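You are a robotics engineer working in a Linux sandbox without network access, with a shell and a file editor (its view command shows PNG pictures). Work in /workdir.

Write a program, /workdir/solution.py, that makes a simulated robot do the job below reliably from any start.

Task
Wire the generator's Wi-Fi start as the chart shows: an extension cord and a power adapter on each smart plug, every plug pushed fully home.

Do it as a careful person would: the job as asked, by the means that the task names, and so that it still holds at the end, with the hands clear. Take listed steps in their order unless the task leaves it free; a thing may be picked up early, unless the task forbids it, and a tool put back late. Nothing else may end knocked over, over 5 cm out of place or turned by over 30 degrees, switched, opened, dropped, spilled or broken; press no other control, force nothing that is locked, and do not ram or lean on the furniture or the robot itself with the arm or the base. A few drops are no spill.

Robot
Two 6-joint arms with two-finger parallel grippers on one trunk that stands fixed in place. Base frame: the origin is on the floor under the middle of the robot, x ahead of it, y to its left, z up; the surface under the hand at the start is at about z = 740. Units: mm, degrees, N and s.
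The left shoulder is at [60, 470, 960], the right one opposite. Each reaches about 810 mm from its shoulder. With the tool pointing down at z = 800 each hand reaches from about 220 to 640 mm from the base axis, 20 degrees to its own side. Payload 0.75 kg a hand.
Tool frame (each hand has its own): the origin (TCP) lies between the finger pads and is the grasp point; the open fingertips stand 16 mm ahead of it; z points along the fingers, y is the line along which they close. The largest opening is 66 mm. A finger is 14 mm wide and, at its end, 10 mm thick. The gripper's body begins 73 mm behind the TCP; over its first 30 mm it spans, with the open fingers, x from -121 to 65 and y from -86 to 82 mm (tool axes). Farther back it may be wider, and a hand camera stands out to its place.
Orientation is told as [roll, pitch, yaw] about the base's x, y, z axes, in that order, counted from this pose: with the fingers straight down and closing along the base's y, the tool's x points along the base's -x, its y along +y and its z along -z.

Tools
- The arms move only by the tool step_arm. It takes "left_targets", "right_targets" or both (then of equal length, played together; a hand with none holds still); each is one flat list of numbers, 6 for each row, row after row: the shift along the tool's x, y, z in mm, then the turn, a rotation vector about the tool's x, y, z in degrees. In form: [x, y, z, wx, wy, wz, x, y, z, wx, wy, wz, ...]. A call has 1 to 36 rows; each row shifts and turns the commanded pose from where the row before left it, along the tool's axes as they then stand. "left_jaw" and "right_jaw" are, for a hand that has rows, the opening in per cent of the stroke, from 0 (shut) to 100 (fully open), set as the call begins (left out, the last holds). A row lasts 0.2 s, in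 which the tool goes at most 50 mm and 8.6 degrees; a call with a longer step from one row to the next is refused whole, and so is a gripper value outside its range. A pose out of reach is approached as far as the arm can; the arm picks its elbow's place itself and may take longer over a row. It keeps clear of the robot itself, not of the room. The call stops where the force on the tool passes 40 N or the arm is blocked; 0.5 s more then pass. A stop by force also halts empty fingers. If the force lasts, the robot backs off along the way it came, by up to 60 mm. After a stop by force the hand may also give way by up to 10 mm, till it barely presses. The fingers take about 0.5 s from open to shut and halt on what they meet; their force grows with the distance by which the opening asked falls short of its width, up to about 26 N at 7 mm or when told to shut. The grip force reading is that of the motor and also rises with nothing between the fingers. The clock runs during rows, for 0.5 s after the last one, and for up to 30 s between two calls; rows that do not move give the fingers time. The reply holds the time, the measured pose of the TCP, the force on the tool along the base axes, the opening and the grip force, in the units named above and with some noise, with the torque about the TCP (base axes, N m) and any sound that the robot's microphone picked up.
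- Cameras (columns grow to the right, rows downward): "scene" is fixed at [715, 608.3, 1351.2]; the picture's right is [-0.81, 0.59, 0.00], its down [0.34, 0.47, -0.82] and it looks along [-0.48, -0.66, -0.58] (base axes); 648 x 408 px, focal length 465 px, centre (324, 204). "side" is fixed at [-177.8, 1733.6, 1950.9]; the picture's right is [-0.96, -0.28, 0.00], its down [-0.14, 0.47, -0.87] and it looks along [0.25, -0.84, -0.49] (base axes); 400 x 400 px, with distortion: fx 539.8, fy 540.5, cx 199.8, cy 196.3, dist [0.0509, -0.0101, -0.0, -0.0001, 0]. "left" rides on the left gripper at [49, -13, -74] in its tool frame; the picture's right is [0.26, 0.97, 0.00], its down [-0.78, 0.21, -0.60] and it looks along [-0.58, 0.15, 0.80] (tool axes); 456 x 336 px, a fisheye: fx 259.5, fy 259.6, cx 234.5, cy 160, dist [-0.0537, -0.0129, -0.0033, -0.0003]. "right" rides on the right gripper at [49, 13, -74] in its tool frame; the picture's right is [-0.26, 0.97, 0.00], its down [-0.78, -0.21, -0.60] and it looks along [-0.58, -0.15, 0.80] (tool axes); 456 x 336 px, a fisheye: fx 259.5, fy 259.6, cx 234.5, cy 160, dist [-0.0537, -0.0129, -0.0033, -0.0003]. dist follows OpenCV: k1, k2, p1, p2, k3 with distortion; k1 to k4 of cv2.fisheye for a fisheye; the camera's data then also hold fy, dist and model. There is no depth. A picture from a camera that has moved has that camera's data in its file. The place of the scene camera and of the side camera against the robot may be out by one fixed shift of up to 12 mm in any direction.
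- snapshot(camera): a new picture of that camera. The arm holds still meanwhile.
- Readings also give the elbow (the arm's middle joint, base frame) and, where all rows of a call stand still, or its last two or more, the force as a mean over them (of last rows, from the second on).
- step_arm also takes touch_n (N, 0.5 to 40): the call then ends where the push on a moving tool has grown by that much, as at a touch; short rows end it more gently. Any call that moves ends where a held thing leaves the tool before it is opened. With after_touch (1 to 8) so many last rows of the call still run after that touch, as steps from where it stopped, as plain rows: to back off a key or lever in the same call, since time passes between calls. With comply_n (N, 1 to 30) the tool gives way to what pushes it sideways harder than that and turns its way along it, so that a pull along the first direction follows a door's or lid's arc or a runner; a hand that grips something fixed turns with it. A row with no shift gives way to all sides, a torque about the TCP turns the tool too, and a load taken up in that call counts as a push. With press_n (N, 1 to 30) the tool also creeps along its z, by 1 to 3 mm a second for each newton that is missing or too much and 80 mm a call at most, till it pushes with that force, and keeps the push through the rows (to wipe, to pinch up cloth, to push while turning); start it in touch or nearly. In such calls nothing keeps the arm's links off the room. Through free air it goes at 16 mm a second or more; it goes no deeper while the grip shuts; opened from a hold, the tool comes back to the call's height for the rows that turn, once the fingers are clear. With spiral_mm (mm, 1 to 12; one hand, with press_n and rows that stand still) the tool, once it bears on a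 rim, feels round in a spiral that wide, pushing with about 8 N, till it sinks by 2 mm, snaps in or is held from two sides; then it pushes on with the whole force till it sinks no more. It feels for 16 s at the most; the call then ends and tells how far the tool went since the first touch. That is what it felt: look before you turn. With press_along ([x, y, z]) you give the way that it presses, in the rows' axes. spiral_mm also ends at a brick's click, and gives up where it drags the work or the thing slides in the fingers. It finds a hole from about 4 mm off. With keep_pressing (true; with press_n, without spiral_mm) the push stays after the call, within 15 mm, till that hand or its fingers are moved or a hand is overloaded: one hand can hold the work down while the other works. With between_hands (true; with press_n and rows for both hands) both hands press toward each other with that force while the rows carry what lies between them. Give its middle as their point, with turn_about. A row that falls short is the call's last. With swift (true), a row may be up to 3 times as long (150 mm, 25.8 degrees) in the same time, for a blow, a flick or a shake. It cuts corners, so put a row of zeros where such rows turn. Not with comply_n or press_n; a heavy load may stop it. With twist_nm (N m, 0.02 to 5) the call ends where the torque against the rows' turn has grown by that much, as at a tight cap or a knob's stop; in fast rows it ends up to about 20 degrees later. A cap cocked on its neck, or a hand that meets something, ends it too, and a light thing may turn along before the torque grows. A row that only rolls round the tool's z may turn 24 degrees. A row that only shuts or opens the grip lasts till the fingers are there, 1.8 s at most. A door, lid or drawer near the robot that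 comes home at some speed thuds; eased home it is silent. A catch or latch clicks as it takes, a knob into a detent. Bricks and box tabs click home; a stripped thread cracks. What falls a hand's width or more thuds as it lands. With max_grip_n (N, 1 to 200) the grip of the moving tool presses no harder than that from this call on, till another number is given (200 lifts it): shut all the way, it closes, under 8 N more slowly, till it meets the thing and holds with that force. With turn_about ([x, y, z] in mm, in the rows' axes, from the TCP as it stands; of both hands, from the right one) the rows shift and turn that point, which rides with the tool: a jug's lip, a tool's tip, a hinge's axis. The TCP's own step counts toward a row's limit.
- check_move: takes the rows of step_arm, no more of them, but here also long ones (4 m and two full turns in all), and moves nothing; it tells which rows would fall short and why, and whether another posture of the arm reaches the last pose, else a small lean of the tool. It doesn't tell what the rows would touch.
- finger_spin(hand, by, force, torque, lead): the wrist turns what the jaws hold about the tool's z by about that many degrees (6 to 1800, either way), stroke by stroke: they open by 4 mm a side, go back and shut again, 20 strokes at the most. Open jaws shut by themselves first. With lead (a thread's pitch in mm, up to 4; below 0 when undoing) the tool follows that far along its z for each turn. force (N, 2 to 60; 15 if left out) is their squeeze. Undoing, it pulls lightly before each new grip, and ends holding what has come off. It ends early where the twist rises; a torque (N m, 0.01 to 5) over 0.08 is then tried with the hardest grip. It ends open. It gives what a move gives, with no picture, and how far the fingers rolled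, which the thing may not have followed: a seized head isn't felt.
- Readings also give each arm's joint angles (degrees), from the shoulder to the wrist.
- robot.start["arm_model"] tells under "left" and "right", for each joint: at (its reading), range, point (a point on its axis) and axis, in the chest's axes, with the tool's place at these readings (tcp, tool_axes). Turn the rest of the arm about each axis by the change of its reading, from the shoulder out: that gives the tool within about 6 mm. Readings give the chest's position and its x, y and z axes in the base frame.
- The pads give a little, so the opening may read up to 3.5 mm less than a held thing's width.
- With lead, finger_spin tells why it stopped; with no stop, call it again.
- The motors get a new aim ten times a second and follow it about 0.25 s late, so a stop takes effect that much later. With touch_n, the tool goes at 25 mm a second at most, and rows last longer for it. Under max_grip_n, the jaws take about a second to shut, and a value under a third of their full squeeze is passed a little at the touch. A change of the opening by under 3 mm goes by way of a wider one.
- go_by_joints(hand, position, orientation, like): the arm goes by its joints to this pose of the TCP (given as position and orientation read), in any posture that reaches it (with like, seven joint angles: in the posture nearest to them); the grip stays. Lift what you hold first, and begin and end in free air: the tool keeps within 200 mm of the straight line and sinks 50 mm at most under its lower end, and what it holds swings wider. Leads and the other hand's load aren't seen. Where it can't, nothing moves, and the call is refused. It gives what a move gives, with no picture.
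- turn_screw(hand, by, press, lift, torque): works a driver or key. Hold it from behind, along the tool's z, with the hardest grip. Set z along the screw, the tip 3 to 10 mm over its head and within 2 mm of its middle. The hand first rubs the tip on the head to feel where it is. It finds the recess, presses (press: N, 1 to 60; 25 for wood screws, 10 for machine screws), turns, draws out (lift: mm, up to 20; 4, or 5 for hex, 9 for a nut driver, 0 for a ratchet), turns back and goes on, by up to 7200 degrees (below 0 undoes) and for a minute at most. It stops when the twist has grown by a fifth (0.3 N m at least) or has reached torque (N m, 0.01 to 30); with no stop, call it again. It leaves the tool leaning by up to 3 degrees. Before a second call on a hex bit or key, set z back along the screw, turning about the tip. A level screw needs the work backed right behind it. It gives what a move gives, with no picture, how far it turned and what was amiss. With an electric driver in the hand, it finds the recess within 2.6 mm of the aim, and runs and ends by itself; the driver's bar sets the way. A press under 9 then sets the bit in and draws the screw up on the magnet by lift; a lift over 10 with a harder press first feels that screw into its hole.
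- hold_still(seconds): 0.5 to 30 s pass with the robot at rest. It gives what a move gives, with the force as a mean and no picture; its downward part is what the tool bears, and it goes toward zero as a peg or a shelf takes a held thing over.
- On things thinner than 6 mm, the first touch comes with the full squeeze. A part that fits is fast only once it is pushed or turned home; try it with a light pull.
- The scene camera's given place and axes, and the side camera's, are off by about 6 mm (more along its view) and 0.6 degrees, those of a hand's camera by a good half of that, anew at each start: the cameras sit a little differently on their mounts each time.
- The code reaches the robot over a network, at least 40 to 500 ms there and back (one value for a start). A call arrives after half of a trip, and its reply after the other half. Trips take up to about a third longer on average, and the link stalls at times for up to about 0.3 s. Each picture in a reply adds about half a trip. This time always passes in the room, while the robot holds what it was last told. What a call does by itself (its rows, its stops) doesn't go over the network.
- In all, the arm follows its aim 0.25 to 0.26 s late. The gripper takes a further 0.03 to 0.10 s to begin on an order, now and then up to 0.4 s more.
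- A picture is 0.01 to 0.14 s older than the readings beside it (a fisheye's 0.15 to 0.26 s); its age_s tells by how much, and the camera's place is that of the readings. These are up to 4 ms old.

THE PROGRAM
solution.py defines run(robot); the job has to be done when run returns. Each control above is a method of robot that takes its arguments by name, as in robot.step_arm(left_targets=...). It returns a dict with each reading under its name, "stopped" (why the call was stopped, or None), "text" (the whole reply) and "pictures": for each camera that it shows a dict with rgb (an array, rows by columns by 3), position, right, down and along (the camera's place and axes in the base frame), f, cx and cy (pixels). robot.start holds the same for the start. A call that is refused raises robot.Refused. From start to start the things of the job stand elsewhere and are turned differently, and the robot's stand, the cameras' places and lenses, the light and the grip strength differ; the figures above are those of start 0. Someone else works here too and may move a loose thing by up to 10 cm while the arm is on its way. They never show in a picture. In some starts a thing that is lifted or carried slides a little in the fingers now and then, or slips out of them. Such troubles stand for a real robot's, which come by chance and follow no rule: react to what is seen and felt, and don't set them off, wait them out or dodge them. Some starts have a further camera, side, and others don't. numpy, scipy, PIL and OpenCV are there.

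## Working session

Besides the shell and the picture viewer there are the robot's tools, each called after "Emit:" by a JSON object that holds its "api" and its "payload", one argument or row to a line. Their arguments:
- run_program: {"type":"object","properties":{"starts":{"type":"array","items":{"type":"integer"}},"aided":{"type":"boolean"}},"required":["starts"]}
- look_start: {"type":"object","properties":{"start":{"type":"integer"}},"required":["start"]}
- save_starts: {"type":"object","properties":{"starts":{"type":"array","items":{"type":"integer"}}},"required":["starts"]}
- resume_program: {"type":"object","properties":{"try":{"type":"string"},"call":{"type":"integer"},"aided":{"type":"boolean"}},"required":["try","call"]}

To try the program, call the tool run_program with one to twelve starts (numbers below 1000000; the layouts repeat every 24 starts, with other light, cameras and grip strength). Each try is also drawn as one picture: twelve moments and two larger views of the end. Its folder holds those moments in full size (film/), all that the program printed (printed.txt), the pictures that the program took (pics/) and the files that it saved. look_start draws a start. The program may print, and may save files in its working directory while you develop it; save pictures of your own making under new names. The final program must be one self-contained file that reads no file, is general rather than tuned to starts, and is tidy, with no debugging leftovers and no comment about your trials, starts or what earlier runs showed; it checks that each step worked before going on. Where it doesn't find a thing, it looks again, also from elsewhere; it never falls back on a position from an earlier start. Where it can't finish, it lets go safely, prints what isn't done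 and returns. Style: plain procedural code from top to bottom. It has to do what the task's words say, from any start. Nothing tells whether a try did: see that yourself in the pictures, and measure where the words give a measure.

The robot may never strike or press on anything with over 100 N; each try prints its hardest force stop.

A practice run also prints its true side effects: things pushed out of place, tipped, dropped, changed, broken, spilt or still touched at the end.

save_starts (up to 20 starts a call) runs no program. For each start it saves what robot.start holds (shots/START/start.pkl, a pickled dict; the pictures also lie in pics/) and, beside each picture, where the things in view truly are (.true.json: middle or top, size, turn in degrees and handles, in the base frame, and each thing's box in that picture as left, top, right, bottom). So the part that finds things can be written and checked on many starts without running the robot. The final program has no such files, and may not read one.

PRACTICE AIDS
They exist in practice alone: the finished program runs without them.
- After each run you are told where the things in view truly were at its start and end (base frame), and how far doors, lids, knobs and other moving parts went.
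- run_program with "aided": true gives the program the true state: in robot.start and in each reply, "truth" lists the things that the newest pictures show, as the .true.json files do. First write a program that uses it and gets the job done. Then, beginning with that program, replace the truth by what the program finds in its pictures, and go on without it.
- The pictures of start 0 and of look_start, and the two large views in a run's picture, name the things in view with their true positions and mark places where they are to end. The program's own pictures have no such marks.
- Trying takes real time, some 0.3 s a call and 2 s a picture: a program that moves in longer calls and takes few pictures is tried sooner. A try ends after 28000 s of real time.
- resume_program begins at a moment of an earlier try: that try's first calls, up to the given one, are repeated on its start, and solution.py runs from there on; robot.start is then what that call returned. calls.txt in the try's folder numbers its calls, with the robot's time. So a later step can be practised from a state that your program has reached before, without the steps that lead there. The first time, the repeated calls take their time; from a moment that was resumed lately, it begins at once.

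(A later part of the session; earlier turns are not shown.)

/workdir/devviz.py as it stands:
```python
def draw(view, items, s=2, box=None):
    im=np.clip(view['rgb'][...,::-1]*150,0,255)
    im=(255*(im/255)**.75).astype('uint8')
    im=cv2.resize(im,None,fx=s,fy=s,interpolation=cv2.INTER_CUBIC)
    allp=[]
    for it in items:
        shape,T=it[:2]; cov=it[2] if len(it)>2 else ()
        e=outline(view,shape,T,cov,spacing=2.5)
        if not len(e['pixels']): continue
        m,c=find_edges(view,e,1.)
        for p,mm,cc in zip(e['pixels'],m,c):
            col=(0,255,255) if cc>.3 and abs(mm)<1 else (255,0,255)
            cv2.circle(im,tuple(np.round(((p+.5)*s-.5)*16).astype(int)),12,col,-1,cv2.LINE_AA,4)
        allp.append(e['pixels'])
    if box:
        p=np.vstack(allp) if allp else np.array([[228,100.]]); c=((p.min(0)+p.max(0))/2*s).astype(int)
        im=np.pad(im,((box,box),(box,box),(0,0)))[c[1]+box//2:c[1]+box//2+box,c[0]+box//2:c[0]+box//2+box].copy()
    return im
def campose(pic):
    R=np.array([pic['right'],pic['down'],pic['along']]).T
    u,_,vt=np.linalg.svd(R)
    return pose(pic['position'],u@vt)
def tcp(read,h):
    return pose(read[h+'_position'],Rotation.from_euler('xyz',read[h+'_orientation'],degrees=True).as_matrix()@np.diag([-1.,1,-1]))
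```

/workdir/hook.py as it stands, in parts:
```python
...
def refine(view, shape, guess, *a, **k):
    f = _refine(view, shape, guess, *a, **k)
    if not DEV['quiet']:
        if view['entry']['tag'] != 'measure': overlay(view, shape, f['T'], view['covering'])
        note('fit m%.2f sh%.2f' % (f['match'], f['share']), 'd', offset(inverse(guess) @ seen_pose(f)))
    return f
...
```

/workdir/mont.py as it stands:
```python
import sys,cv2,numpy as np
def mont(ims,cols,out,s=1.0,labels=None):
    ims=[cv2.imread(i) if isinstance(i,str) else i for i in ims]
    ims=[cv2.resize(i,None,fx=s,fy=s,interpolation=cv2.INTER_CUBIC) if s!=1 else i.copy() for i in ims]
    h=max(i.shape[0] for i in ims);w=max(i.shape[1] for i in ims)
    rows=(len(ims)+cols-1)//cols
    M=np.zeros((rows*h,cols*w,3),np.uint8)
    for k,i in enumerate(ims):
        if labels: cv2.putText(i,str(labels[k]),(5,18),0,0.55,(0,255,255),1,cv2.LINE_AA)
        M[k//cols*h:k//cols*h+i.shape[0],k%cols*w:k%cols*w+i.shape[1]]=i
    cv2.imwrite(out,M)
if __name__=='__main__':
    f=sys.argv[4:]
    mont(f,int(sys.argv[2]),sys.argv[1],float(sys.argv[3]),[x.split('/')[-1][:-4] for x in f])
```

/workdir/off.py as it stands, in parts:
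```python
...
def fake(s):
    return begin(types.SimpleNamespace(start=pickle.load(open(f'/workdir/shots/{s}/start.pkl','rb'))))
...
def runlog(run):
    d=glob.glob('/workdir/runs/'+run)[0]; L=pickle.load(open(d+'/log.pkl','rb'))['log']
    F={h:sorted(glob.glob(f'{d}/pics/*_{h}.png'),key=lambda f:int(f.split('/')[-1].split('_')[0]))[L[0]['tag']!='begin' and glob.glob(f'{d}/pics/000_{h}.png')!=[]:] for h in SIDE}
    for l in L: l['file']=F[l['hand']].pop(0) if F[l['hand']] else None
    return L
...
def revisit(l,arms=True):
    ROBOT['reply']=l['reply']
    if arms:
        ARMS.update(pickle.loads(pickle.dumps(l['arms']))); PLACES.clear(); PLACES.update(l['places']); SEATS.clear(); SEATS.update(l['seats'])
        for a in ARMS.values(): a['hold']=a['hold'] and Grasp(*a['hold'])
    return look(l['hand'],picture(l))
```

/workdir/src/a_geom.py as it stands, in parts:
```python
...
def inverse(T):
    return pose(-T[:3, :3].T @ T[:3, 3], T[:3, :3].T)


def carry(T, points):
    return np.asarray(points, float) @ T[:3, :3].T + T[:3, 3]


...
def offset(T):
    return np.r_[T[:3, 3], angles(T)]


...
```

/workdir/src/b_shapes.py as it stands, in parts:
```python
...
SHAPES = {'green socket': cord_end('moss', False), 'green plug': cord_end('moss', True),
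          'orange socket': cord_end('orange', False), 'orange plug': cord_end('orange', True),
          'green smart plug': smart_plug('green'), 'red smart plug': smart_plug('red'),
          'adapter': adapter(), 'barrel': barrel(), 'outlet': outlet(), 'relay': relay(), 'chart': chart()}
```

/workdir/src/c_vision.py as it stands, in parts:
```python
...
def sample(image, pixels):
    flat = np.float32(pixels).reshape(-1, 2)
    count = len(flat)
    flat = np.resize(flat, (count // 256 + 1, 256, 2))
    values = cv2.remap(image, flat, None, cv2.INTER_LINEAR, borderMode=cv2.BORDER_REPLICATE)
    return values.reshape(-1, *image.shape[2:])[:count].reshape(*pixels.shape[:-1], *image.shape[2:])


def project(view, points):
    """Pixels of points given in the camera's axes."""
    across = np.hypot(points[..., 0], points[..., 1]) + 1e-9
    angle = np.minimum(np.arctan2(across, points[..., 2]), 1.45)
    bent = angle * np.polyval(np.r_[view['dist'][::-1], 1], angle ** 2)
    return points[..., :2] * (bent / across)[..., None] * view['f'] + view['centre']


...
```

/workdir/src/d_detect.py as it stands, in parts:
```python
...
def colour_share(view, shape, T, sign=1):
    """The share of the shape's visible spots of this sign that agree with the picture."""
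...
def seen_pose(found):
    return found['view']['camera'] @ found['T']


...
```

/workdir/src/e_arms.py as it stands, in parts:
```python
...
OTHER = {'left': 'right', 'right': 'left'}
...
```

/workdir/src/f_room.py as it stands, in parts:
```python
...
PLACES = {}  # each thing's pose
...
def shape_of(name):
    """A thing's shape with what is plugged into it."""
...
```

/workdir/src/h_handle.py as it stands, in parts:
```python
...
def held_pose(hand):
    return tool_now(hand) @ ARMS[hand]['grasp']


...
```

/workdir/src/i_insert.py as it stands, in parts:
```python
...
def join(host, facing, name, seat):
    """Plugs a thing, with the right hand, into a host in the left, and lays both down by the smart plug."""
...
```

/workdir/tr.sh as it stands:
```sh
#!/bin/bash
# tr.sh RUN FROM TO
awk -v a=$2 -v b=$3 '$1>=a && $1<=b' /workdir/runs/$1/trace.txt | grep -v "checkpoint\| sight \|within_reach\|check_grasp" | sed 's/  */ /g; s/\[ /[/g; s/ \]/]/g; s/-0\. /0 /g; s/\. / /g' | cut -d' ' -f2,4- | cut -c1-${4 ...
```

```bash
cd /workdir; ./tr.sh 029_start37 557 565 150 | grep -v "run_up"; python3 show.py 029_start37 '[547,557,564,565,567,577,579]' 1 
```

```text
557 pair [0.56, 0.28] dX [-0.5 -0.9 -1.5 1 0.5 0.2] slip [-0.2 0 0 0 0 -0.]
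557 TROUBLE the orange plug is not seen at the outlet
557 recover
558 park right
559 TEXT ['stopped in row 5 (left hand): the force on the tool passed its limit at 42 N (the readings are from after the stop); the commanded pose is 
560 TEXT ['stopped in row 5 (left hand): the force on the tool passed its limit at 40 N (the readings are from after the stop); the commanded pose is 
561 TEXT ['stopped in row 5 (left hand): the force on the tool passed its limit at 40 N (the readings are from after the stop); the commanded pose is 
561 let_go left
563 plug_into_box orange plug outlet STOP
563 park right
563 pick left orange plug
563 find left orange plug
563 glance left orange plug [605.7 280 798.4] 0 200
565 take left orange plug G((-14, 0) f0 s0 t35) True
```

View /workdir/v/a.png

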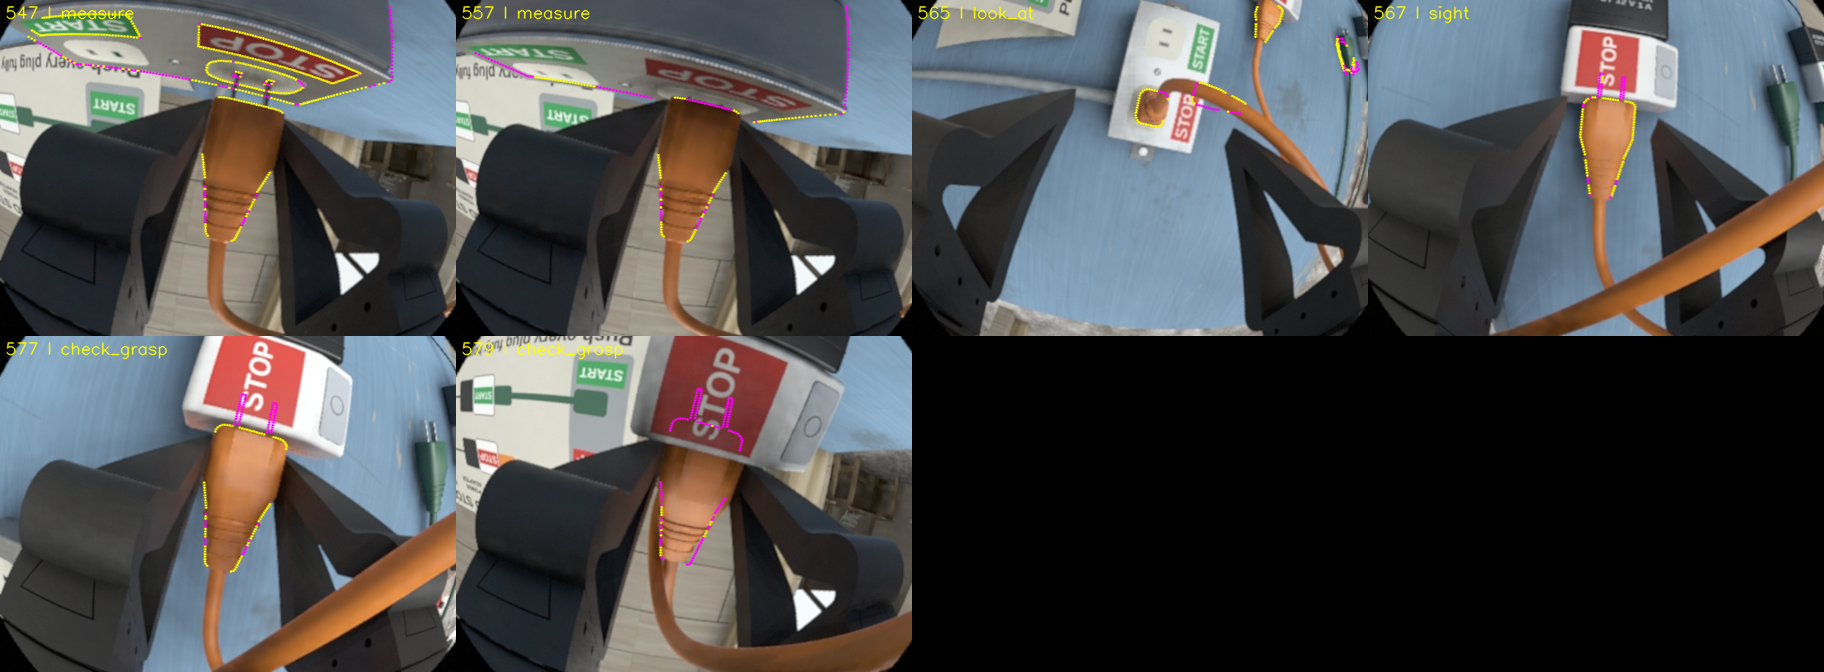

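```bash
cd /workdir; ./tr.sh 029_start32 150 226 140 | grep -v "run_up\|park\|pair\|tips\| l p\|let_go"| head -50
```

```text
154 push right green smart plug [-37 0 0.]/0 [-13 -6 -6.]/180
159 TEXT ['heard: snap']
163 lay_down left
163 put_down left [451 12 756.]/90
167 join green socket 0 green smart plug [0 0 0.]/180
167 find left green socket
167 glance left green socket [332.8 163.3 750.5] 0 200
170 pick right green smart plug
170 find right green smart plug
170 glance right green smart plug [448.7 -3.9 757.4] 0 200
172 take right green smart plug G((-18.5, 5.1) f0 s0 t35) True
174 fit m0.97 sh1.00 d [0.5 -0.5 1.7 -0.2 0 0.]
176 fit m0.97 sh1.00 d [-0.3 0.1 2 -0.3 -0.5 -0.]
178 fit m0.96 sh1.00 d [0.1 -0.2 1.9 0 0.1 0.]
180 fit m0.96 sh1.00 d [-0.4 -0.1 2 0 0 -0.]
181 before shutting: miss (base) [-1.4 1.2 1.] F [-3.3 -3 1.5]
183 opening 61.3
184 fit m0.92 sh0.84 d [-1.6 0.1 1.1 -0.3 -0.1 0.1]
184 pads [-15.5 5 -3.] lean 35
184 stand_by [328 171 759.]/-56
185 pick left green socket 0
185 find left green socket
185 glance left green socket [332.5 164.3 750.5] 0 200
187 take left green socket G((-14, 0) f0 s0 t39) True
189 fit m0.88 sh1.00 d [-1.8 0 -0.2 0.7 0.5 -0.1]
191 fit m0.80 sh1.00 d [-0.2 -0.4 -0.6 -0.6 1.1 -0.]
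191 TROUBLE the green socket is not where it was
191 recover
193 lay_down right
193 put_down right [450 -16 756.]/90
201 join green socket 0 green smart plug [0 0 0.]/180
201 find left green socket
201 glance left green socket [331.4 165.6 750.5] 0 200
204 pick right green smart plug
204 find right green smart plug
204 glance right green smart plug [449.4 -36.1 757.7] 0 200
206 take right green smart plug G((-18.5, 5.1) f0 s0 t35) True
208 fit m0.98 sh1.00 d [0.5 -0.4 1.5 -0.2 0.1 -0.]
210 fit m0.97 sh1.00 d [-0.6 0.2 1.7 -0.2 -0.4 -0.]
212 fit m0.96 sh1.00 d [-0.3 0.8 1.7 -0.1 0 0.7]
213 before shutting: miss (base) [0.5 0.1 0.1] F [-4.2 -2.6 2.2]
215 opening 61.3
216 fit m0.91 sh0.85 d [-1.5 -0.7 1.5 0 -0.2 -1.9]
216 pads [-15.9 5.3 -3.4] lean 35
216 stand_by [327 171 758.]/-55
217 pick left green socket 0
217 find left green socket
217 glance left green socket [332.2 164.5 750.5] 0 200
219 take left green socket G((-14, 0) f0 s0 t35) True
221 fit m0.87 sh1.00 d [-1.1 0 0.2 1 1.4 -0.2]
```

```bash
cd /workdir; python3 - <<'E'
exec(open('off.py').read())
fake(0); L=runlog('029_start32')
for l in L:
    if l['call'] in (187,189,191,221,223):
        v=revisit(l); sh=SHAPES['green socket']; T=inverse(v['camera'])@PLACES['green socket']
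        px=project(v,carry(T,np.array([p for p,m,s in sh['spots'] if s>0])))
        r,g,b=np.log(sample(cv2.GaussianBlur(v['rgb'],(0,0),.6),px)+.05).T
        print(l['call'],colour_share(v,sh,T),'\n warm',r-g,'\n sunny',g-b,'\n g',g)
E
python3 show.py 029_start32 '[187,189,191,223]' 1 '(0,0,456,336)' nodots
```

```text
187 0.6666666666666666 
 warm [-0.13 -0.12 -0.31 -0.14 -0.11 -0.2  -0.15 -0.12 -0.17 -0.38 -0.29 -0.34 -0.22 -0.22 -0.21] 
 sunny [0.06 0.06 0.13 0.06 0.05 0.1  0.07 0.05 0.08 0.17 0.13 0.14 0.1  0.1  0.1 ] 
 g [ 0.18  0.18 -0.26  0.16  0.17 -0.07  0.11  0.14 -0.02 -0.23 -0.16 -0.31 -0.12 -0.13 -0.07]
189 0.5333333333333333 
 warm [-0.18 -0.15 -0.3  -0.15 -0.13 -0.22 -0.14 -0.12 -0.14 -0.25 -0.16 -0.2  -0.16 -0.16 -0.13] 
 sunny [0.08 0.06 0.12 0.06 0.05 0.1  0.06 0.05 0.05 0.11 0.07 0.08 0.07 0.06 0.05] 
 g [ 0.02  0.04 -0.26  0.02  0.06 -0.24  0.02  0.05 -0.1  -0.26 -0.13 -0.27 -0.17 -0.21 -0.15]
191 0.4666666666666667 
 warm [-0.18 -0.17 -0.39 -0.14 -0.13 -0.24 -0.14 -0.12 -0.16 -0.26 -0.15 -0.27 -0.11 -0.17 -0.15] 
 sunny [0.08 0.07 0.17 0.06 0.05 0.1  0.06 0.05 0.06 0.11 0.06 0.11 0.04 0.08 0.06] 
 g [ 0.04  0.07 -0.36  0.05  0.1  -0.21 -0.01  0.1  -0.07 -0.33 -0.09 -0.33  0.04 -0.23 -0.23]
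221 0.5333333333333333 
 warm [-0.16 -0.15 -0.35 -0.14 -0.12 -0.2  -0.15 -0.11 -0.14 -0.27 -0.16 -0.19 -0.16 -0.12 -0.15] 
 sunny [0.07 0.07 0.15 0.06 0.05 0.09 0.07 0.05 0.06 0.12 0.07 0.09 0.07 0.05 0.07] 
 g [ 0.02  0.05 -0.39  0.04  0.07 -0.25 -0.02  0.04 -0.04 -0.31 -0.14 -0.25 -0.24 -0.16 -0.18]
223 0.4666666666666667 
 warm [-0.17 -0.15 -0.41 -0.14 -0.12 -0.23 -0.13 -0.1  -0.15 -0.28 -0.16 -0.27 -0.14 -0.17 -0.14] 
 sunny [0.07 0.07 0.17 0.06 0.04 0.1  0.05 0.03 0.06 0.11 0.07 0.1  0.05 0.07 0.05] 
 g [ 0.06  0.08 -0.36  0.05  0.1  -0.22 -0.    0.11 -0.06 -0.37 -0.13 -0.3  -0.15 -0.25 -0.2 ]
```

View /workdir/v/a.png

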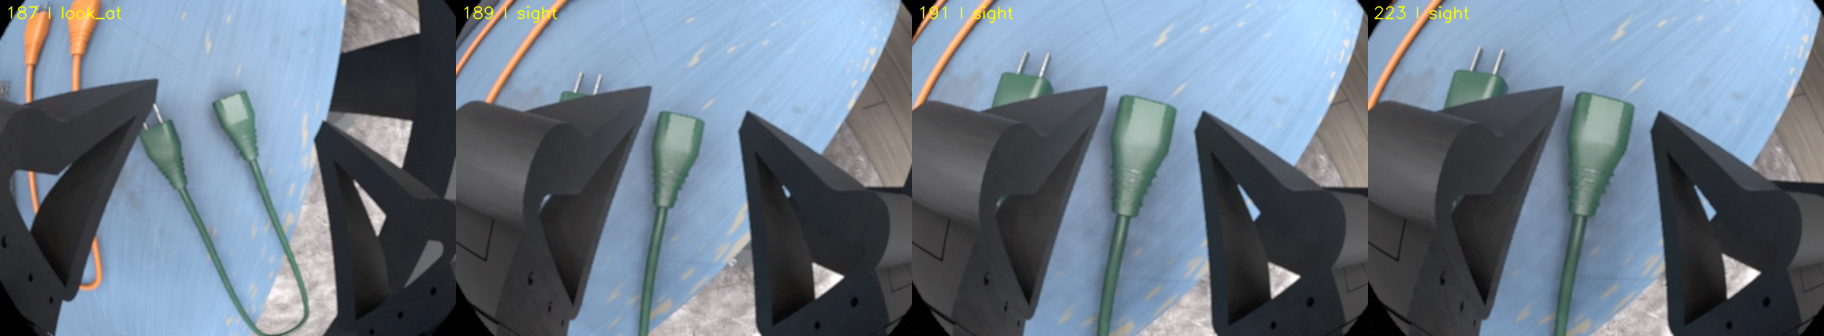

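```bash
cd /workdir; cat > tips.sh <<'E'
#!/bin/bash
# tips.sh RUN FROM TO : compact entry history
/workdir/tr.sh $1 $2 $3 200 | grep "pads\|tips\|TROUBLE\|insert\|take\|opening\|run_up\|heard" | sed 's/ run_up miss.*/ R/; s/ ang.*//; s/ tips//' | tr '\n' ';' | sed 's/[0-9]* R;/R /g'; echo
E
chmod +x tips.sh; ./tips.sh 029_start31 660 741; ./tips.sh 029_start31 760 846; ./tips.sh 029_start31 850 895;  ./tips.sh 029_start37 220 309; ./tips.sh 029_start33 44 54
```

```text
R 666 opening 25.8;667 pads [-13.2 0 2.1] lean 35;668 insert left outlet [0 31 0.]/180;669 pads [-13.7 -0.8 4.8] lean 35;671 [-7.5 -4.9 4.6];R 673 [-2.1 -4.6 2.7];R 675 [-1.5 -1.1 1.7];R 677 [-1.2 -0.7 1.3];679 [-0.4 0.8 -0.4];R 681 [-4 0.1 -0.9];R 683 [-1.8 -0.6 1.];685 [-0.3 0.6 -0.4];R 687 [-4 0.5 0.1];R 689 [-1.9 -1 1.3];691 [-0.4 0.3 0.7];R 693 [-1.6 -2.1 0.1];R 695 [-1.9 -1.2 -0.2];697 [-0.5 -0.3 -1.2];R 699 [-2.8 -0.3 -0.2];R 701 [-1.9 -0.9 1.4];R 703 [-0.8 -1.5 1.8];R 705 [-3.2 0.7 -0.3];R 707 [-0.6 -1.1 1.6];R 709 [-1 -0.2 1.];711 [-0.3 1.3 -0.1];R 713 [-2.4 -1.3 0.5];715 [-0.5 -0.9 -0.1];R 717 [-2.6 -1.1 2.4];719 [-0.4 0.7 1.6];R 721 [-0.7 -2.1 -0.4];R 723 [-1.2 -1.5 -0.2];R 725 [-1 -1 -0.6];727 [-0.3 0.7 -2.1];R 729 [-2.9 -1.1 -0.2];R 731 [-1.4 -1 0.8];R 733 [-2.3 0.3 -0.2];735 [-0.4 1.3 -1.2];R 737 [-2.8 -0.7 -1.2];R 739 [-2.6 -1 -0.2];741 [-0.4 0 -1.4];741 TROUBLE the orange plug does not enter the outlet;
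763 take left orange plug G((-75, 0) f0 s0 t12) False;R R 772 opening 6.2;778 take left orange plug G((-14, 0) f0 s-4 t32) True;R R 787 opening 26.6;788 pads [-17.1 0 -1.] lean 33;789 insert left outlet [0 31 0.]/180;790 pads [-17.8 -0.6 1.] lean 33;792 [-2.3 -3 6.1];R 794 [-0.4 -5.5 3.6];R 796 [-0.5 0.8 0.9];798 [-0.3 1.7 0.2];R 800 [-0.7 1.9 1.1];R 802 [-0.5 -0.7 1.5];R 804 [-1.1 0.4 0.5];806 [-0.2 1.1 -0.2];R 808 [-0.6 -1.3 2.];R 810 [-2.3 1 1.4];R 812 [-1.1 -0.4 1.4];814 [-0.3 1.3 0.3];R 816 [-2.1 -0.2 -0.8];818 [-0.3 0.6 -1.5];R 820 [-2.4 0.3 0.2];822 [-0.3 1.3 -0.6];R 824 [-2.9 -0.8 0.3];826 [-0.5 -0.3 -0.7];R 828 [-2.9 0 1.4];830 [-0.4 0.8 1.1];R 832 [-0.8 -2.4 -1.3];R 834 [-3.1 -0.2 -1.6];836 [-0.2 0.8 -2.7];R 838 [0.8 0.2 -2.8];R 840 [-3 -0.1 0.];842 [-0.2 1 -1.4];R 844 [-2.2 -1.6 0.1];846 [-0.2 -0.5 -0.9];846 TROUBLE the orange plug does not enter the outlet;
855 take left orange plug G((-14, 0) f0 s4 t32) True;R R R R R 870 opening 25.8;871 pads [-20.1 0 4.] lean 29;872 insert left outlet [0 31 0.]/180;873 pads [-19.9 -0.1 4.2] lean 28;875 [-16.4 0.4 2.7];R 877 [-6.2 -5.2 1.9];R 879 [-2.8 -0.5 0.5];881 [1.9 0 -0.1];891 [11.3 -0.2 0.1];
R R 228 opening 55.7;229 pads [-16.3 0 -1.] lean 35;232 take left red smart plug G((-18.5, 5.1) f180 s0 t35) True;R R R 243 opening 61.5;244 pads [-20.2 5.1 -3.9] lean -35;247 insert right red smart plug [-37 0 0.]/0;248 pads [-16.3 0 -1.] lean 35;249 pads [-20.2 5 -3.9] lean -35;252 [-6.4 -0.5 -0.3];R 255 [-2.5 1.4 -2.5];R 258 [-1.7 0.3 -1.2];R 261 [-2.6 1.1 -3.1];R 264 [-2.1 0.1 -0.7];267 [0 1.6 1.8];R 270 [-0.2 -1.7 0.9];R 273 [-1.4 0.3 -2.7];R 276 [-1.7 0.2 -3.8];R 279 [-2.5 -0.4 -2.2];R 282 [-2 -1 -0.6];285 [0 0.4 1.6];R 288 [-0.5 -2 1.];R 291 [-1.5 -1.4 -1.4];R 294 [-2 -0.3 -2.];R 297 [-2.2 -0.5 -2.1];R 300 [-2.1 -0.1 -2.7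];R 303 [-1.6 -0.9 0.2];306 [-0.1 -0.2 3.8];R 309 [-0.1 -3.5 3.5];309 TROUBLE the STOP adapter does not enter the red smart plug;
44 take right STOP barrel G((-12, 0) f0 s-5 t32) True;R 51 opening 11.7;52 pads [-14.6 -0.2 8.4] lean 31;53 insert right relay [0 31 0.]/150;54 TROUBLE the STOP barrel has shifted in the fingers;
```

```bash
cd /workdir; python3 show.py 029_start31 '[667,669,677,679,717,719,788,790,804,806,834,879]' 2.6 '(150,15,325,150)'
```

```text
(no output)
```

View /workdir/v/a.png

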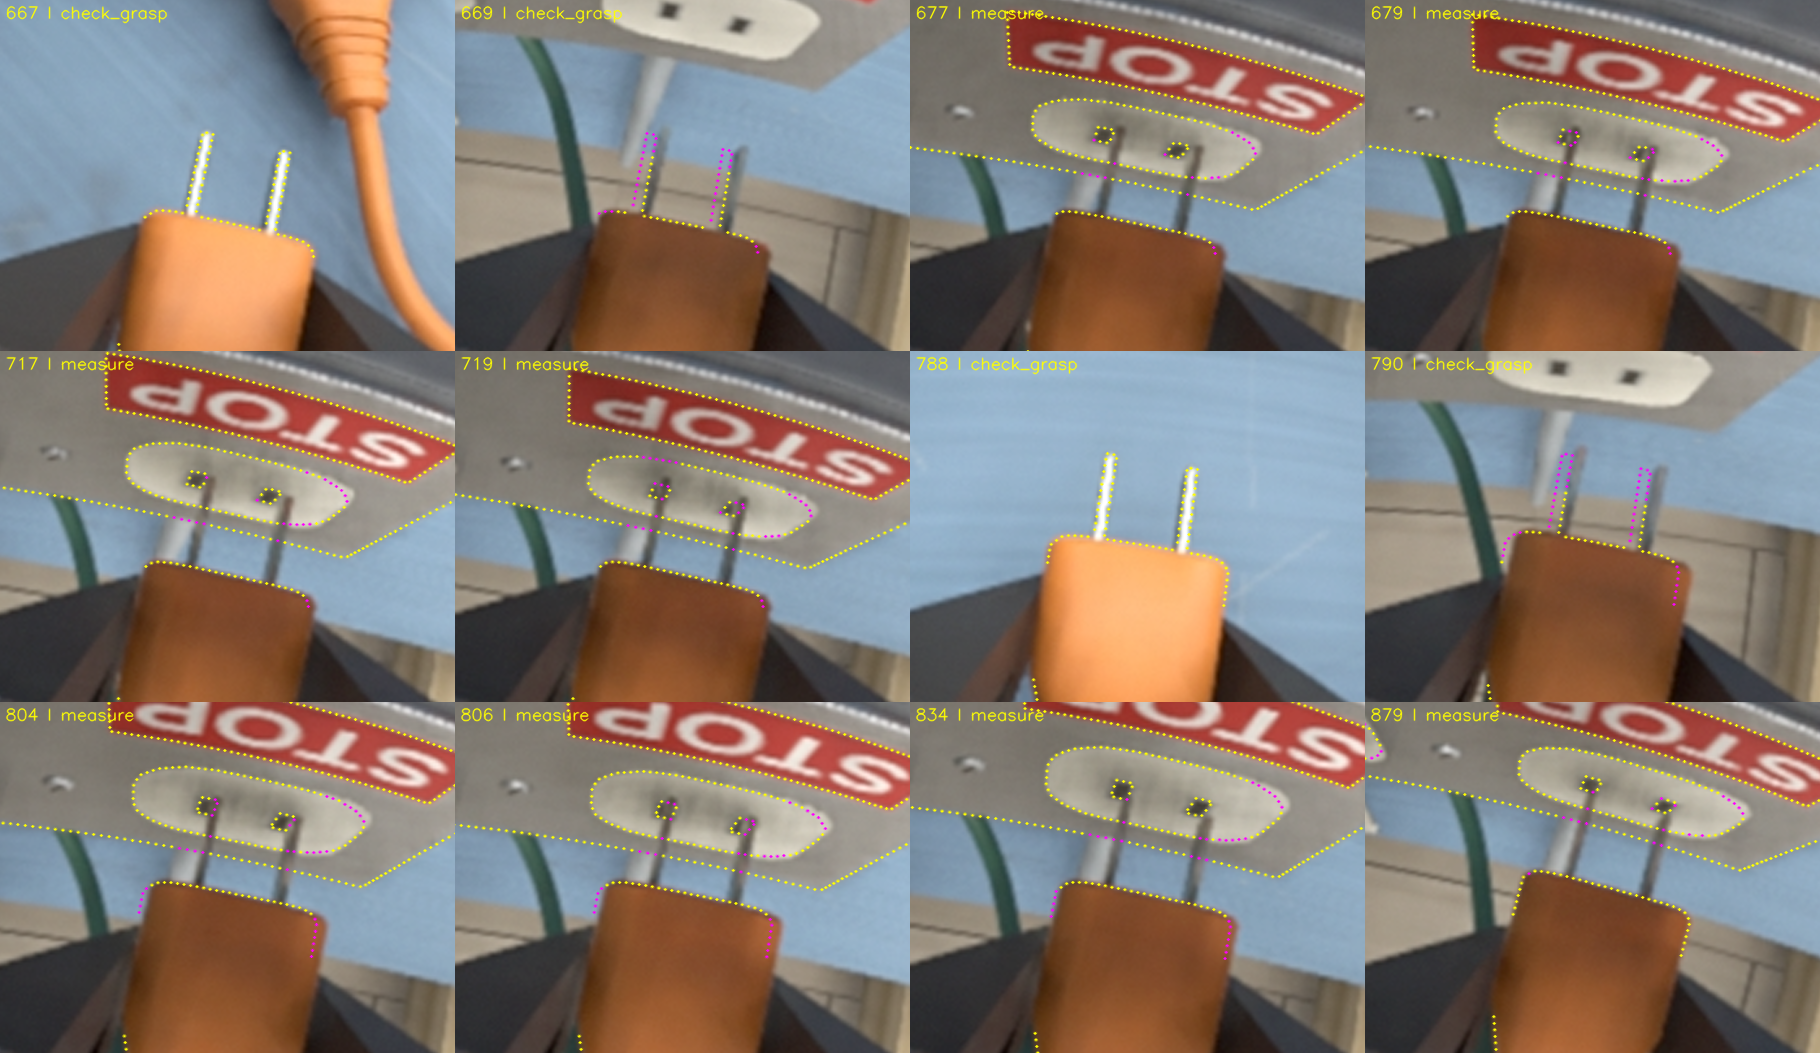

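```bash
cd /workdir; cat > s20.py <<'E'
import re,glob,sys,numpy as np
# pushes at entry: start -> end, by kind of host
np.set_printoptions(precision=1,suppress=True,linewidth=200)
want=sys.argv[2]
for f in sorted(glob.glob('runs/'+sys.argv[1]+'*/trace.txt')):
    cur=None; pads=[]
    for l in open(f):
        w=l.split()
        if w[2]=='pads': pads.append(np.array(re.findall(r'\[(.*?)\]',l)[0].split(),float))
        if w[2]=='enter' and want in l: cur=[]; last=None; ru=False; c0=int(w[0]); head=f[6:8]+'/'+f[14:16].strip('/')+':'+w[0]+(' dpad%s'%(pads[-1]-pads[-2]) if w[4] in('outlet','relay') else '')
        elif cur is not None and w[2] in('push_home','push','TROUBLE'): print(head,'n%d'%(int(w[0])-c0),' '.join(cur[:5]+['..']*(len(cur)>6)+cur[5:][-1:]),'FAIL' if w[2]=='TROUBLE' else ''); cur=None
        if w[2]=='run_up': ru=True
        if w[2]=='tips' and cur is not None:
            v=np.array(re.findall(r'\[(.*?)\]',l)[0].split(),float)
            if not ru and last is not None: cur.append('(%.1f,%.1f>%.1f|%.1f,%.1f)'%(*last[1:],*v))
            last=v; ru=False
E
python3 s20.py '02[7-9]' outlet | sed 's/  */ /g; s/-0\.0/0/g; s/0\./\./g'
```

```text
27/2:622 dpad[ .3 -.1 -.4] n54 (-.1,-.5>-.2|1.2,-2.1) (.3,-.1>.0|1.1,-1.0) (.5,-.3>0|1.2,-.9) (-.8,.5>.5|.7,-.1) (-.4,-.5>-.2|.3,-2.0) .. (.0,-1.5>-.2|2.6,-3.1) FAIL
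27/2:703 dpad[ .1 . -.1] n8 (-.2,.5>3.7|.3,.1) 
27/3:494 dpad[. . .1] n12 (-.1,-.5>-.2|.4,-2.3) (.2,.9>4.1|.0,.4) 
27/3:548 dpad[.1 .1 .1] n44 (-.3,0>.3|-.2,-.7) (.0,-.2>-.1|-.3,-2.8) (-.5,-.4>0|-.1,-2.4) (-.4,-.1>.1|-.1,-2.3) (-.3,-1.1>.0|.3,-3.2) .. (.2,-1.0>.1|.5,-2.9) FAIL
28/12:612 dpad[.2 . .4] n16 (.0,1.3>.1|.5,-.4) (-.5,.3>3.1|-.5,-.4) 
28/12:671 dpad[ . -.1 .1] n8 (-.7,.4>3.3|.4,-.4) 
28/13:662 dpad[ .3 -.1 -.2] n30 (.1,1.5>2.1|3.0,1.3) 
28/13:826 dpad[.2 .8 .8] n24 (.3,1.5>-.2|1.4,-.6) (-.1,1.2>.1|.5,-.7) (-1.0,2.1>-.2|.4,.5) (-1.1,.4>3.8|-.1,-1.2) 
28/4:460 dpad[.2 . .3] n16 (-.2,.7>2.8|.2,-.2) 
28/4:503 dpad[-.1 . -.1] n6 (-.1,.2>3.7|.2,.2) 
28/5:422 dpad[.1 .1 .2] n6 (-.6,.1>2.4|.2,-.8) 
28/5:507 dpad[ .2 -.1 -1.1] n54 (.5,1.2>.5|.7,-1.1) (-.5,.7>-.2|.4,-.4) (.5,1.3>-.1|.7,-.5) (-.2,.1>-.2|.4,-1.7) (1.1,.7>.4|2.0,-1.3) .. (-.9,.9>-.2|.1,-1.3) FAIL
28/6:472 dpad[ .1 . -.1] n6 (.4,.4>3.4|.3,-.4) 
28/6:503 dpad[ . -. .] n4 (.2,1.6>2.3|.1,.3) 
28/8:612 dpad[ .3 . -.2] n20 (.2,.9>2.6|.3,.1) 
28/8:685 dpad[-.9 . . ] n12 (-.7,.5>3.2|.0,-.6) 
29/31:394 dpad[. .2 .2] n10 (-.2,.5>2.8|.3,.2) 
29/31:526 dpad[-3.6 . .3] n2 FAIL
29/31:588 dpad[-.3 -.3 .8] n36 (.1,.4>-.2|.9,-.3) (-.3,.7>-.1|.9,-.1) (-.4,1.1>-.1|.8,.3) (0,-.8>.3|.4,-1.4) (.3,.5>.2|.9,-.2) .. (.3,2.5>3.9|.5,2.4) 
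29/31:671 dpad[-.5 -.8 2.7] n70 (-.7,1.3>-.4|.8,-.4) (-.6,1.0>-.3|.6,-.4) (-1.0,1.3>-.4|.3,.7) (-1.2,-.2>-.5|-.3,-1.2) (-.2,1.0>-.3|1.3,-.1) .. (-1.0,-.2>-.4|.0,-1.4) FAIL
29/31:792 dpad[-.7 -.6 2. ] n54 (.8,.9>-.3|1.7,.2) (.4,.5>-.2|1.1,-.2) (-.4,1.4>-.3|1.3,.3) (-.2,-.8>-.3|.6,-1.5) (.3,.2>-.3|1.3,-.6) .. (-1.6,.1>-.2|-.5,-.9) FAIL
29/31:875 dpad[ .2 -.1 .2] n6 (-.5,.5>1.9|.0,-.1) 
29/32:409 dpad[ .5 -.2 -.5] n6 (-.7,1.2>3.1|.1,-.1) 
29/32:447 dpad[ .1 -.1 -.3] n10 (.4,-.2>.1|.8,-1.2) (-.2,.1>2.3|-.2,.2) 
29/33:537 dpad[. . .1] n10 (-.1,1.1>1.2|.3,.3) (.3,.3>3.5|.3,.4) 
29/33:687 dpad[-.1 . . ] n44 (.9,.6>.6|.4,.2) (.5,.1>.3|.6,.1) (.3,.7>.2|.8,-.1) (.1,.3>.3|.7,-.1) (1.1,-.2>-.2|2.7,-.7) (-.8,.7>3.4|.2,.8) 
29/35:453 dpad[. .1 .4] n10 (-.1,1.5>1.0|0,-.7) (0,-.7>3.0|.0,-.8) 
29/35:631 dpad[. . .3] n6 (.7,.3>1.6|-.3,-.5) (-.3,-.5>3.4|-.1,-.3) 
29/36:370 dpad[.1 .1 .3] n36 (-.4,.8>.6|.2,-.3) (-.4,1.0>.7|.4,.8) (.4,.8>.8|.5,.8) (-.3,1.4>.3|.5,.4) (-.8,.1>.2|1.0,-.9) .. (-1.1,2.8>3.1|.6,2.7) 
29/36:443 dpad[. .1 . ] n10 (-.2,.1>2.7|0,-.2) 
29/37:517 dpad[-.5 -.3 -1.6] n30 (.3,.8>.5|.2,-1.1) (-.4,-.1>.3|-.1,-.5) (.7,2.2>.4|.3,.6) (0,.2>.1|.4,-.7) (.8,.9>3.6|.4,.6) 
29/37:644 dpad[-.1 .1 .2] n8 (-.3,.8>3.5|-.1,-.5) 
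```

```bash
cd /workdir; grep -l "spiral" runs/*/solution.py old/* old/*/* *.py 2>/dev/null | tr '\n' ' '; grep -h -i "spiral\|felt\|feel" runs/*/printed.txt | cut -c1-260 | head -20
```

```text
runs/010_start0/solution.py runs/015_start0/solution.py old/e10.py old/e7.py 
```

```bash
cd /workdir; grep -n -B6 -A10 "spiral" old/e10.py | cut -c1-200 | head -60; tail -15 runs/015_start0/printed.txt | cut -c1-300; tail -12 runs/010_start0/printed.txt | cut -c1-300
```

```text
6-    X,E=pair(K,I,E,'a')
7-    for g in (19,17,17):
8-        settle('right',reading('left')@I['left']@pose((g,0,0))@FLIP@inverse(E)@inverse(I['right']),.7,2)
9-        X,E=pair(K,I,E,'g%d'%g)
10-    pickle.dump((HANDS,I,E),open('state.pkl','wb'))
11-    d=I['right'][:3,0]; t0={h:reading(h) for h in SIDE}
12:    r=ROBOT['reply']=robot.step_arm(right_targets=[0.]*18,press_n=12,spiral_mm=4,press_along=d.tolist())
13-    print([l for l in r['text'].split('\n') if not l.startswith(('left_','right_','chest'))],[reading(h)[:3,3]-t0[h][:3,3] for h in SIDE]); HANDS['right']['aim']=reading('right')
14-    X,E=pair(K,I,E,'sp')
15-    for f in (5,10,15,20,25):
16-        W=reading('left')@I['left']; a=W[:3,0]
17-        X=inverse(W)@reading('right')@I['right']@E
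18-        TR=W@pose((X[0,3]-1,0,0))@FLIP@inverse(E)@inverse(I['right'])
19-        glide({'left':loaded('left',t0['left'],W[:3,3],a*f),'right':loaded('right',TR,W[:3,3],-a*f,-a)})
20-        print(f,F('left')[0],F('right')[0],[reading(h)[:3,3]-t0[h][:3,3] for h in SIDE])
21-        X,E=pair(K,I,E,'f%d'%f)
22-        if 'snap' in ROBOT['reply']['text']: break
g19 X [18.51 -0.86 -1.8  -0.18 -0.1   0.38] E [ 0.57  4.32 -5.02  0.77  3.17  3.09] [0.83 0.94 0.92 0.95] [0.17 0.18 0.51 1.07 0.73 0.35]
g17 X [16.92  0.11  0.15 -0.11  0.33 -0.06] E [ 0.74  4.38 -4.81  0.56  3.16  3.03] [0.84 0.93 0.94 0.96] [0.15 0.19 0.49 1.19 0.72 0.35]
g17 X [17.08  0.24 -0.02  0.05 -0.09 -0.06] E [ 0.65  4.51 -5.09  0.52  3.12  3.02] [0.83 0.93 0.94 0.96] [0.15 0.19 0.5  1.19 0.72 0.34]
['time: 64.4', "right joints allow a turn about the tool's z of: [60.0, -280.0]", 'the right tool went since the first touch: [5.7, 5.1, 3.1]', 'stopped in row 3 (right hand): it sank and bears again, or is held from two sides; the commanded pose is now the measured one'] [array([10.2,  8.2, -0.3]),
sp X [15.24  2.79 11.15  1.28 -2.77 -1.71] E [ 0.11  3.48 -5.13  0.32  3.52  2.84] [0.83 0.92 0.95 0.97] [0.17 0.23 0.58 1.23 0.76 0.31]
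5 [-1.8  8.8 -2.1] [-0.7 -9.8  2.5] [array([11.5, 11.1, -1.3]), array([15.3, 13.6,  9.7])]
f5 X [14.99  3.21 11.71  0.05  0.26 -0.38] E [ 0.49  4.2  -4.75  0.79  3.58  2.84] [0.84 0.88 0.94 0.9 ] [0.2  0.23 0.6  1.23 0.8  0.32]
10 [-0.5 15.7 -2.6] [ -1.7 -16.6   4.8] [array([12.3, 12.2, -2. ]), array([16.3, 14.7,  8. ])]
f10 X [14.91  3.18 11.22  0.15  0.63 -0.42] E [ 0.42  4.14 -5.1   0.89  3.63  2.74] [0.83 0.9  0.94 0.89] [0.2  0.23 0.61 1.21 0.81 0.32]
15 [-0.3 23.  -2.6] [ -3.7 -23.6   4.6] [array([12.6, 12.7, -2.5]), array([16.7, 15.5,  7.1])]
f15 X [14.86  3.18 10.48  0.26  0.62 -0.78] E [ 0.27  4.41 -4.81  0.73  3.71  2.89] [0.82 0.92 0.94 0.96] [0.19 0.22 0.57 1.2  0.76 0.32]
20 [-0.4 26.1 -4.1] [ -4.9 -27.8   4.2] [array([12.7, 13.2, -2.9]), array([17.5, 17.8,  7.6])]
f20 X [14.62  3.28 10.93  0.13  2.93 -1.1 ] E [ 0.32  4.15 -4.9   0.96  3.77  2.84] [0.84 0.9  0.94 0.79] [0.24 0.25 0.81 1.32 0.99 0.36]
25 [-2.6 29.2 -6.6] [ -2.9 -28.5   7.1] [array([13.3, 12. , -2.6]), array([18. , 22.7, 11.8])]
f25 X [12.95  3.46 14.4   0.59  4.14 -0.55] E [-0.5   3.98 -5.97  0.44  3.66  2.88] [0.64 0.85 0.94 0.64] [0.3  0.46 0.93 1.73 1.28 0.59]
right_torque: [-0.03, 0.09, 0.0]
right_opening: 66.2
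right_finger_force: 0.1
right_joint angles: [22.1, -8.9, 0.0, 110.6, 0.1, 77.1, 22.1]
right_elbow: [73.3, -465.4, 1267.3]
left joints allow a turn about the tool's z of: [320.0, -20.0]
chest position: [-0.5, -0.1, 960.0]
chest axes: [[1.0, 0.0, 0.0005], [0.0, 1.0, 0.0], [-0.0005, 0.0, 1.0]]
stops so far: 1, the hardest at 40 N
stopped in row 6 (left hand): the force on the tool passed its limit at 40 N (the readings are from after the stop); the commanded pose is now the measured one
[ 2.3  0.2 -1.5]
c rel [-5.1   3.06 -2.23 -4.05 -2.63 -0.06] (array([-9.8,  3.5,  8.5]), array([0.08, 0.04, 0.11]), 25.7, 25.5)
```

```bash
cd /workdir; cat > s21.py <<'E'
exec(open('off.py').read())
np.set_printoptions(precision=1,suppress=True,linewidth=200,sign=' ')
fake(0)
def variant(shape,m): return {**shape,'solids':[(s,m if s[:,0].max()>1 else mix) for s,mix in shape['solids']]}
for run in sorted(glob.glob('runs/02[89]*')):
    L=runlog(run[5:])
    for a,b in zip(L,L[1:]):
        h=a['hand']; n=a['arms'][h]['holds']
        if a['tag']=='check_grasp' and b['tag']=='measure' and n and n.endswith(sys.argv[1]) and 'smart' not in n and not a['arms'][OTHER[h]]['holds']:
            v=revisit(a); out=[]
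            for m in ('white','black'):
                f=refine(v,variant(shape_of(n),m),held_pose(h),0,(2,2,2,1,1,1))
                d=offset(inverse(held_pose(h))@seen_pose(f)); out.append('%s %.2f %s'%(m[0],f['match'],d[[0,1,2,5]]))
            print(run[6:8],run[14:],a['call'],n[0],*out)
E
python3 s21.py plug | sed 's/  */ /g'; python3 s21.py barrel | sed 's/  */ /g' | head -12
```

```text
28 12 610 o w 0.52 [-0.1 0. -0.4 0.4] b 0.66 [-0.2 0.2 -0.4 0.6]
28 12 669 g w 0.76 [-0.1 0.1 -0.1 0.2] b 0.75 [-0.1 0.2 -0.1 0.5]
28 13 660 o w 0.46 [-0.3 0.2 0. 0.6] b 0.71 [-0.3 0.3 0.2 0.7]
28 13 824 g w 0.53 [-0.2 -0.1 -0.3 0. ] b 0.76 [-0.2 0.2 0. 0.3]
28 4 458 o w 0.54 [-0.2 0. -0.2 0.3] b 0.73 [-0.2 0.1 -0.4 0.4]
28 4 501 g w 0.60 [ 0.1 0. 0.1 0.2] b 0.76 [ 0.1 0.2 -0.1 0.7]
28 5 420 o w 0.52 [-0.1 -0.1 -0.2 0.2] b 0.68 [-0.1 0.3 0.1 0.7]
28 5 505 g w 0.70 [-0.2 0.2 0.9 0.6] b 0.68 [-0.1 0.3 0.7 0.8]
28 6 470 o w 0.58 [-0.1 0.1 0. 0.3] b 0.73 [-0.1 0.2 -0.1 0.5]
28 6 501 g w 0.69 [ 0. 0.2 -0.1 0.5] b 0.74 [ 0. 0.2 -0.1 0.5]
28 8 610 o w 0.57 [-0.2 0.1 0.2 0.2] b 0.73 [-0.2 0.3 0.1 0.6]
28 8 683 g w 0.52 [ 0.9 -0.1 0. -0.3] b 0.68 [ 0.9 0. 0. -0.2]
29 31 368 o w 0.36 [ 0.4 -1.1 -0.2 -1. ] b 0.41 [ 0.5 0.3 -0.4 0.7]
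29 31 392 o w 0.31 [ 0.1 -0.3 -0.1 -0.5] b 0.52 [ 0.1 -0.2 -0.5 -0.3]
29 31 524 g w 0.57 [ 3.6 0.1 -0.3 0.4] b 0.75 [ 3.5 0.2 -0.3 0.7]
29 31 586 g w 0.61 [ 0.1 0.4 -0.6 0.3] b 0.66 [ 0.2 -0.5 -0.3 -0.9]
29 31 669 o w 0.30 [ 0.1 0.1 -1. -0.2] b 0.58 [ 0.1 -0.1 -0.9 -0.5]
29 31 790 o w 0.30 [ 0.7 0.2 -1.6 -0.9] b 0.49 [ 0.5 -1.1 -0.7 -2.7]
29 31 873 o w 0.35 [-0.1 -0.1 -0.2 -0.3] b 0.60 [-0.1 0. -0.2 -0.2]
29 32 407 o w 0.59 [-0.5 0.2 0.4 0.3] b 0.66 [-0.5 0.4 0.4 0.6]
29 32 445 g w 0.54 [-0. 0.1 0.2 0.4] b 0.64 [-0. 0.3 0.1 0.8]
29 33 535 o w 0.40 [ 0. -0. -0.1 0.2] b 0.63 [ 0. 0.2 -0.1 0.7]
29 33 685 g w 0.67 [ 0.1 -0.3 0.1 -0.9] b 0.73 [ 0.1 -0.2 0.1 -0.7]
29 35 451 o w 0.44 [-0.1 -0.2 -0.3 -0.3] b 0.58 [-0. -0. -0.7 0. ]
29 35 629 g w 0.51 [-0. 0.1 -0.3 0.4] b 0.75 [-0. 0.2 -0.6 0.6]
29 36 368 o w 0.47 [-0.1 0. -0.4 0.6] b 0.64 [-0.1 0.1 -0.3 0.8]
29 36 441 g w 0.68 [ 0.1 0. 0. 0.3] b 0.66 [ 0.1 0.2 -0.1 0.6]
29 37 515 o w 0.40 [ 0.6 0.4 1.4 0.3] b 0.61 [ 0.5 0.5 1.2 0.4]
29 37 642 g w 0.53 [ 0.1 0. -0.2 0.4] b 0.76 [ 0.1 0.2 -0.1 0.6]
29 37 683 g w 0.40 [ 0.8 -0.2 -2.2 -0.7] b 0.40 [ 0.8 -0.2 -2.2 -0.7]
28 12 32 S w 0.72 [-0. -0.2 -0.3 -0.7] b 0.72 [-0. -0.2 -0.3 -0.6]
28 12 78 S w 0.69 [-0.2 0.1 -0.4 0.2] b 0.71 [-0.2 0.1 -0.4 0.3]
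28 13 32 S w 0.70 [-0. -0.1 -0.1 -0.1] b 0.69 [-0. -0.1 -0.1 -0.1]
28 13 86 S w 0.72 [-0.1 0. -0.4 -0. ] b 0.73 [-0.1 0. -0.5 0. ]
28 4 32 S w 0.75 [ 0.1 0.1 -0.5 0.1] b 0.74 [ 0.1 0.1 -0.5 0.1]
28 4 61 S w 0.70 [-0.1 0. -0.6 -0. ] b 0.71 [-0.1 0.1 -0.7 -0. ]
28 5 32 S w 0.73 [-0.1 0. -0.6 -0.1] b 0.71 [-0.1 0. -0.6 -0. ]
28 5 61 S w 0.74 [-0.1 -0.1 -0.5 -0.3] b 0.76 [-0.1 -0.1 -0.4 -0.3]
28 6 30 S w 0.73 [-0.1 0.1 -0.6 0.4] b 0.72 [-0.1 0.1 -0.6 0.3]
28 6 64 S w 0.71 [-0.1 -0. -0.5 -0.1] b 0.71 [-0.1 -0. -0.5 -0.1]
28 8 32 S w 0.69 [-0. 0.1 -0.6 -0.1] b 0.69 [-0. 0.1 -0.6 -0.1]
28 8 61 S w 0.68 [-0.2 -0. -0.5 -0.2] b 0.70 [-0.2 -0.1 -0.5 -0.2]
```

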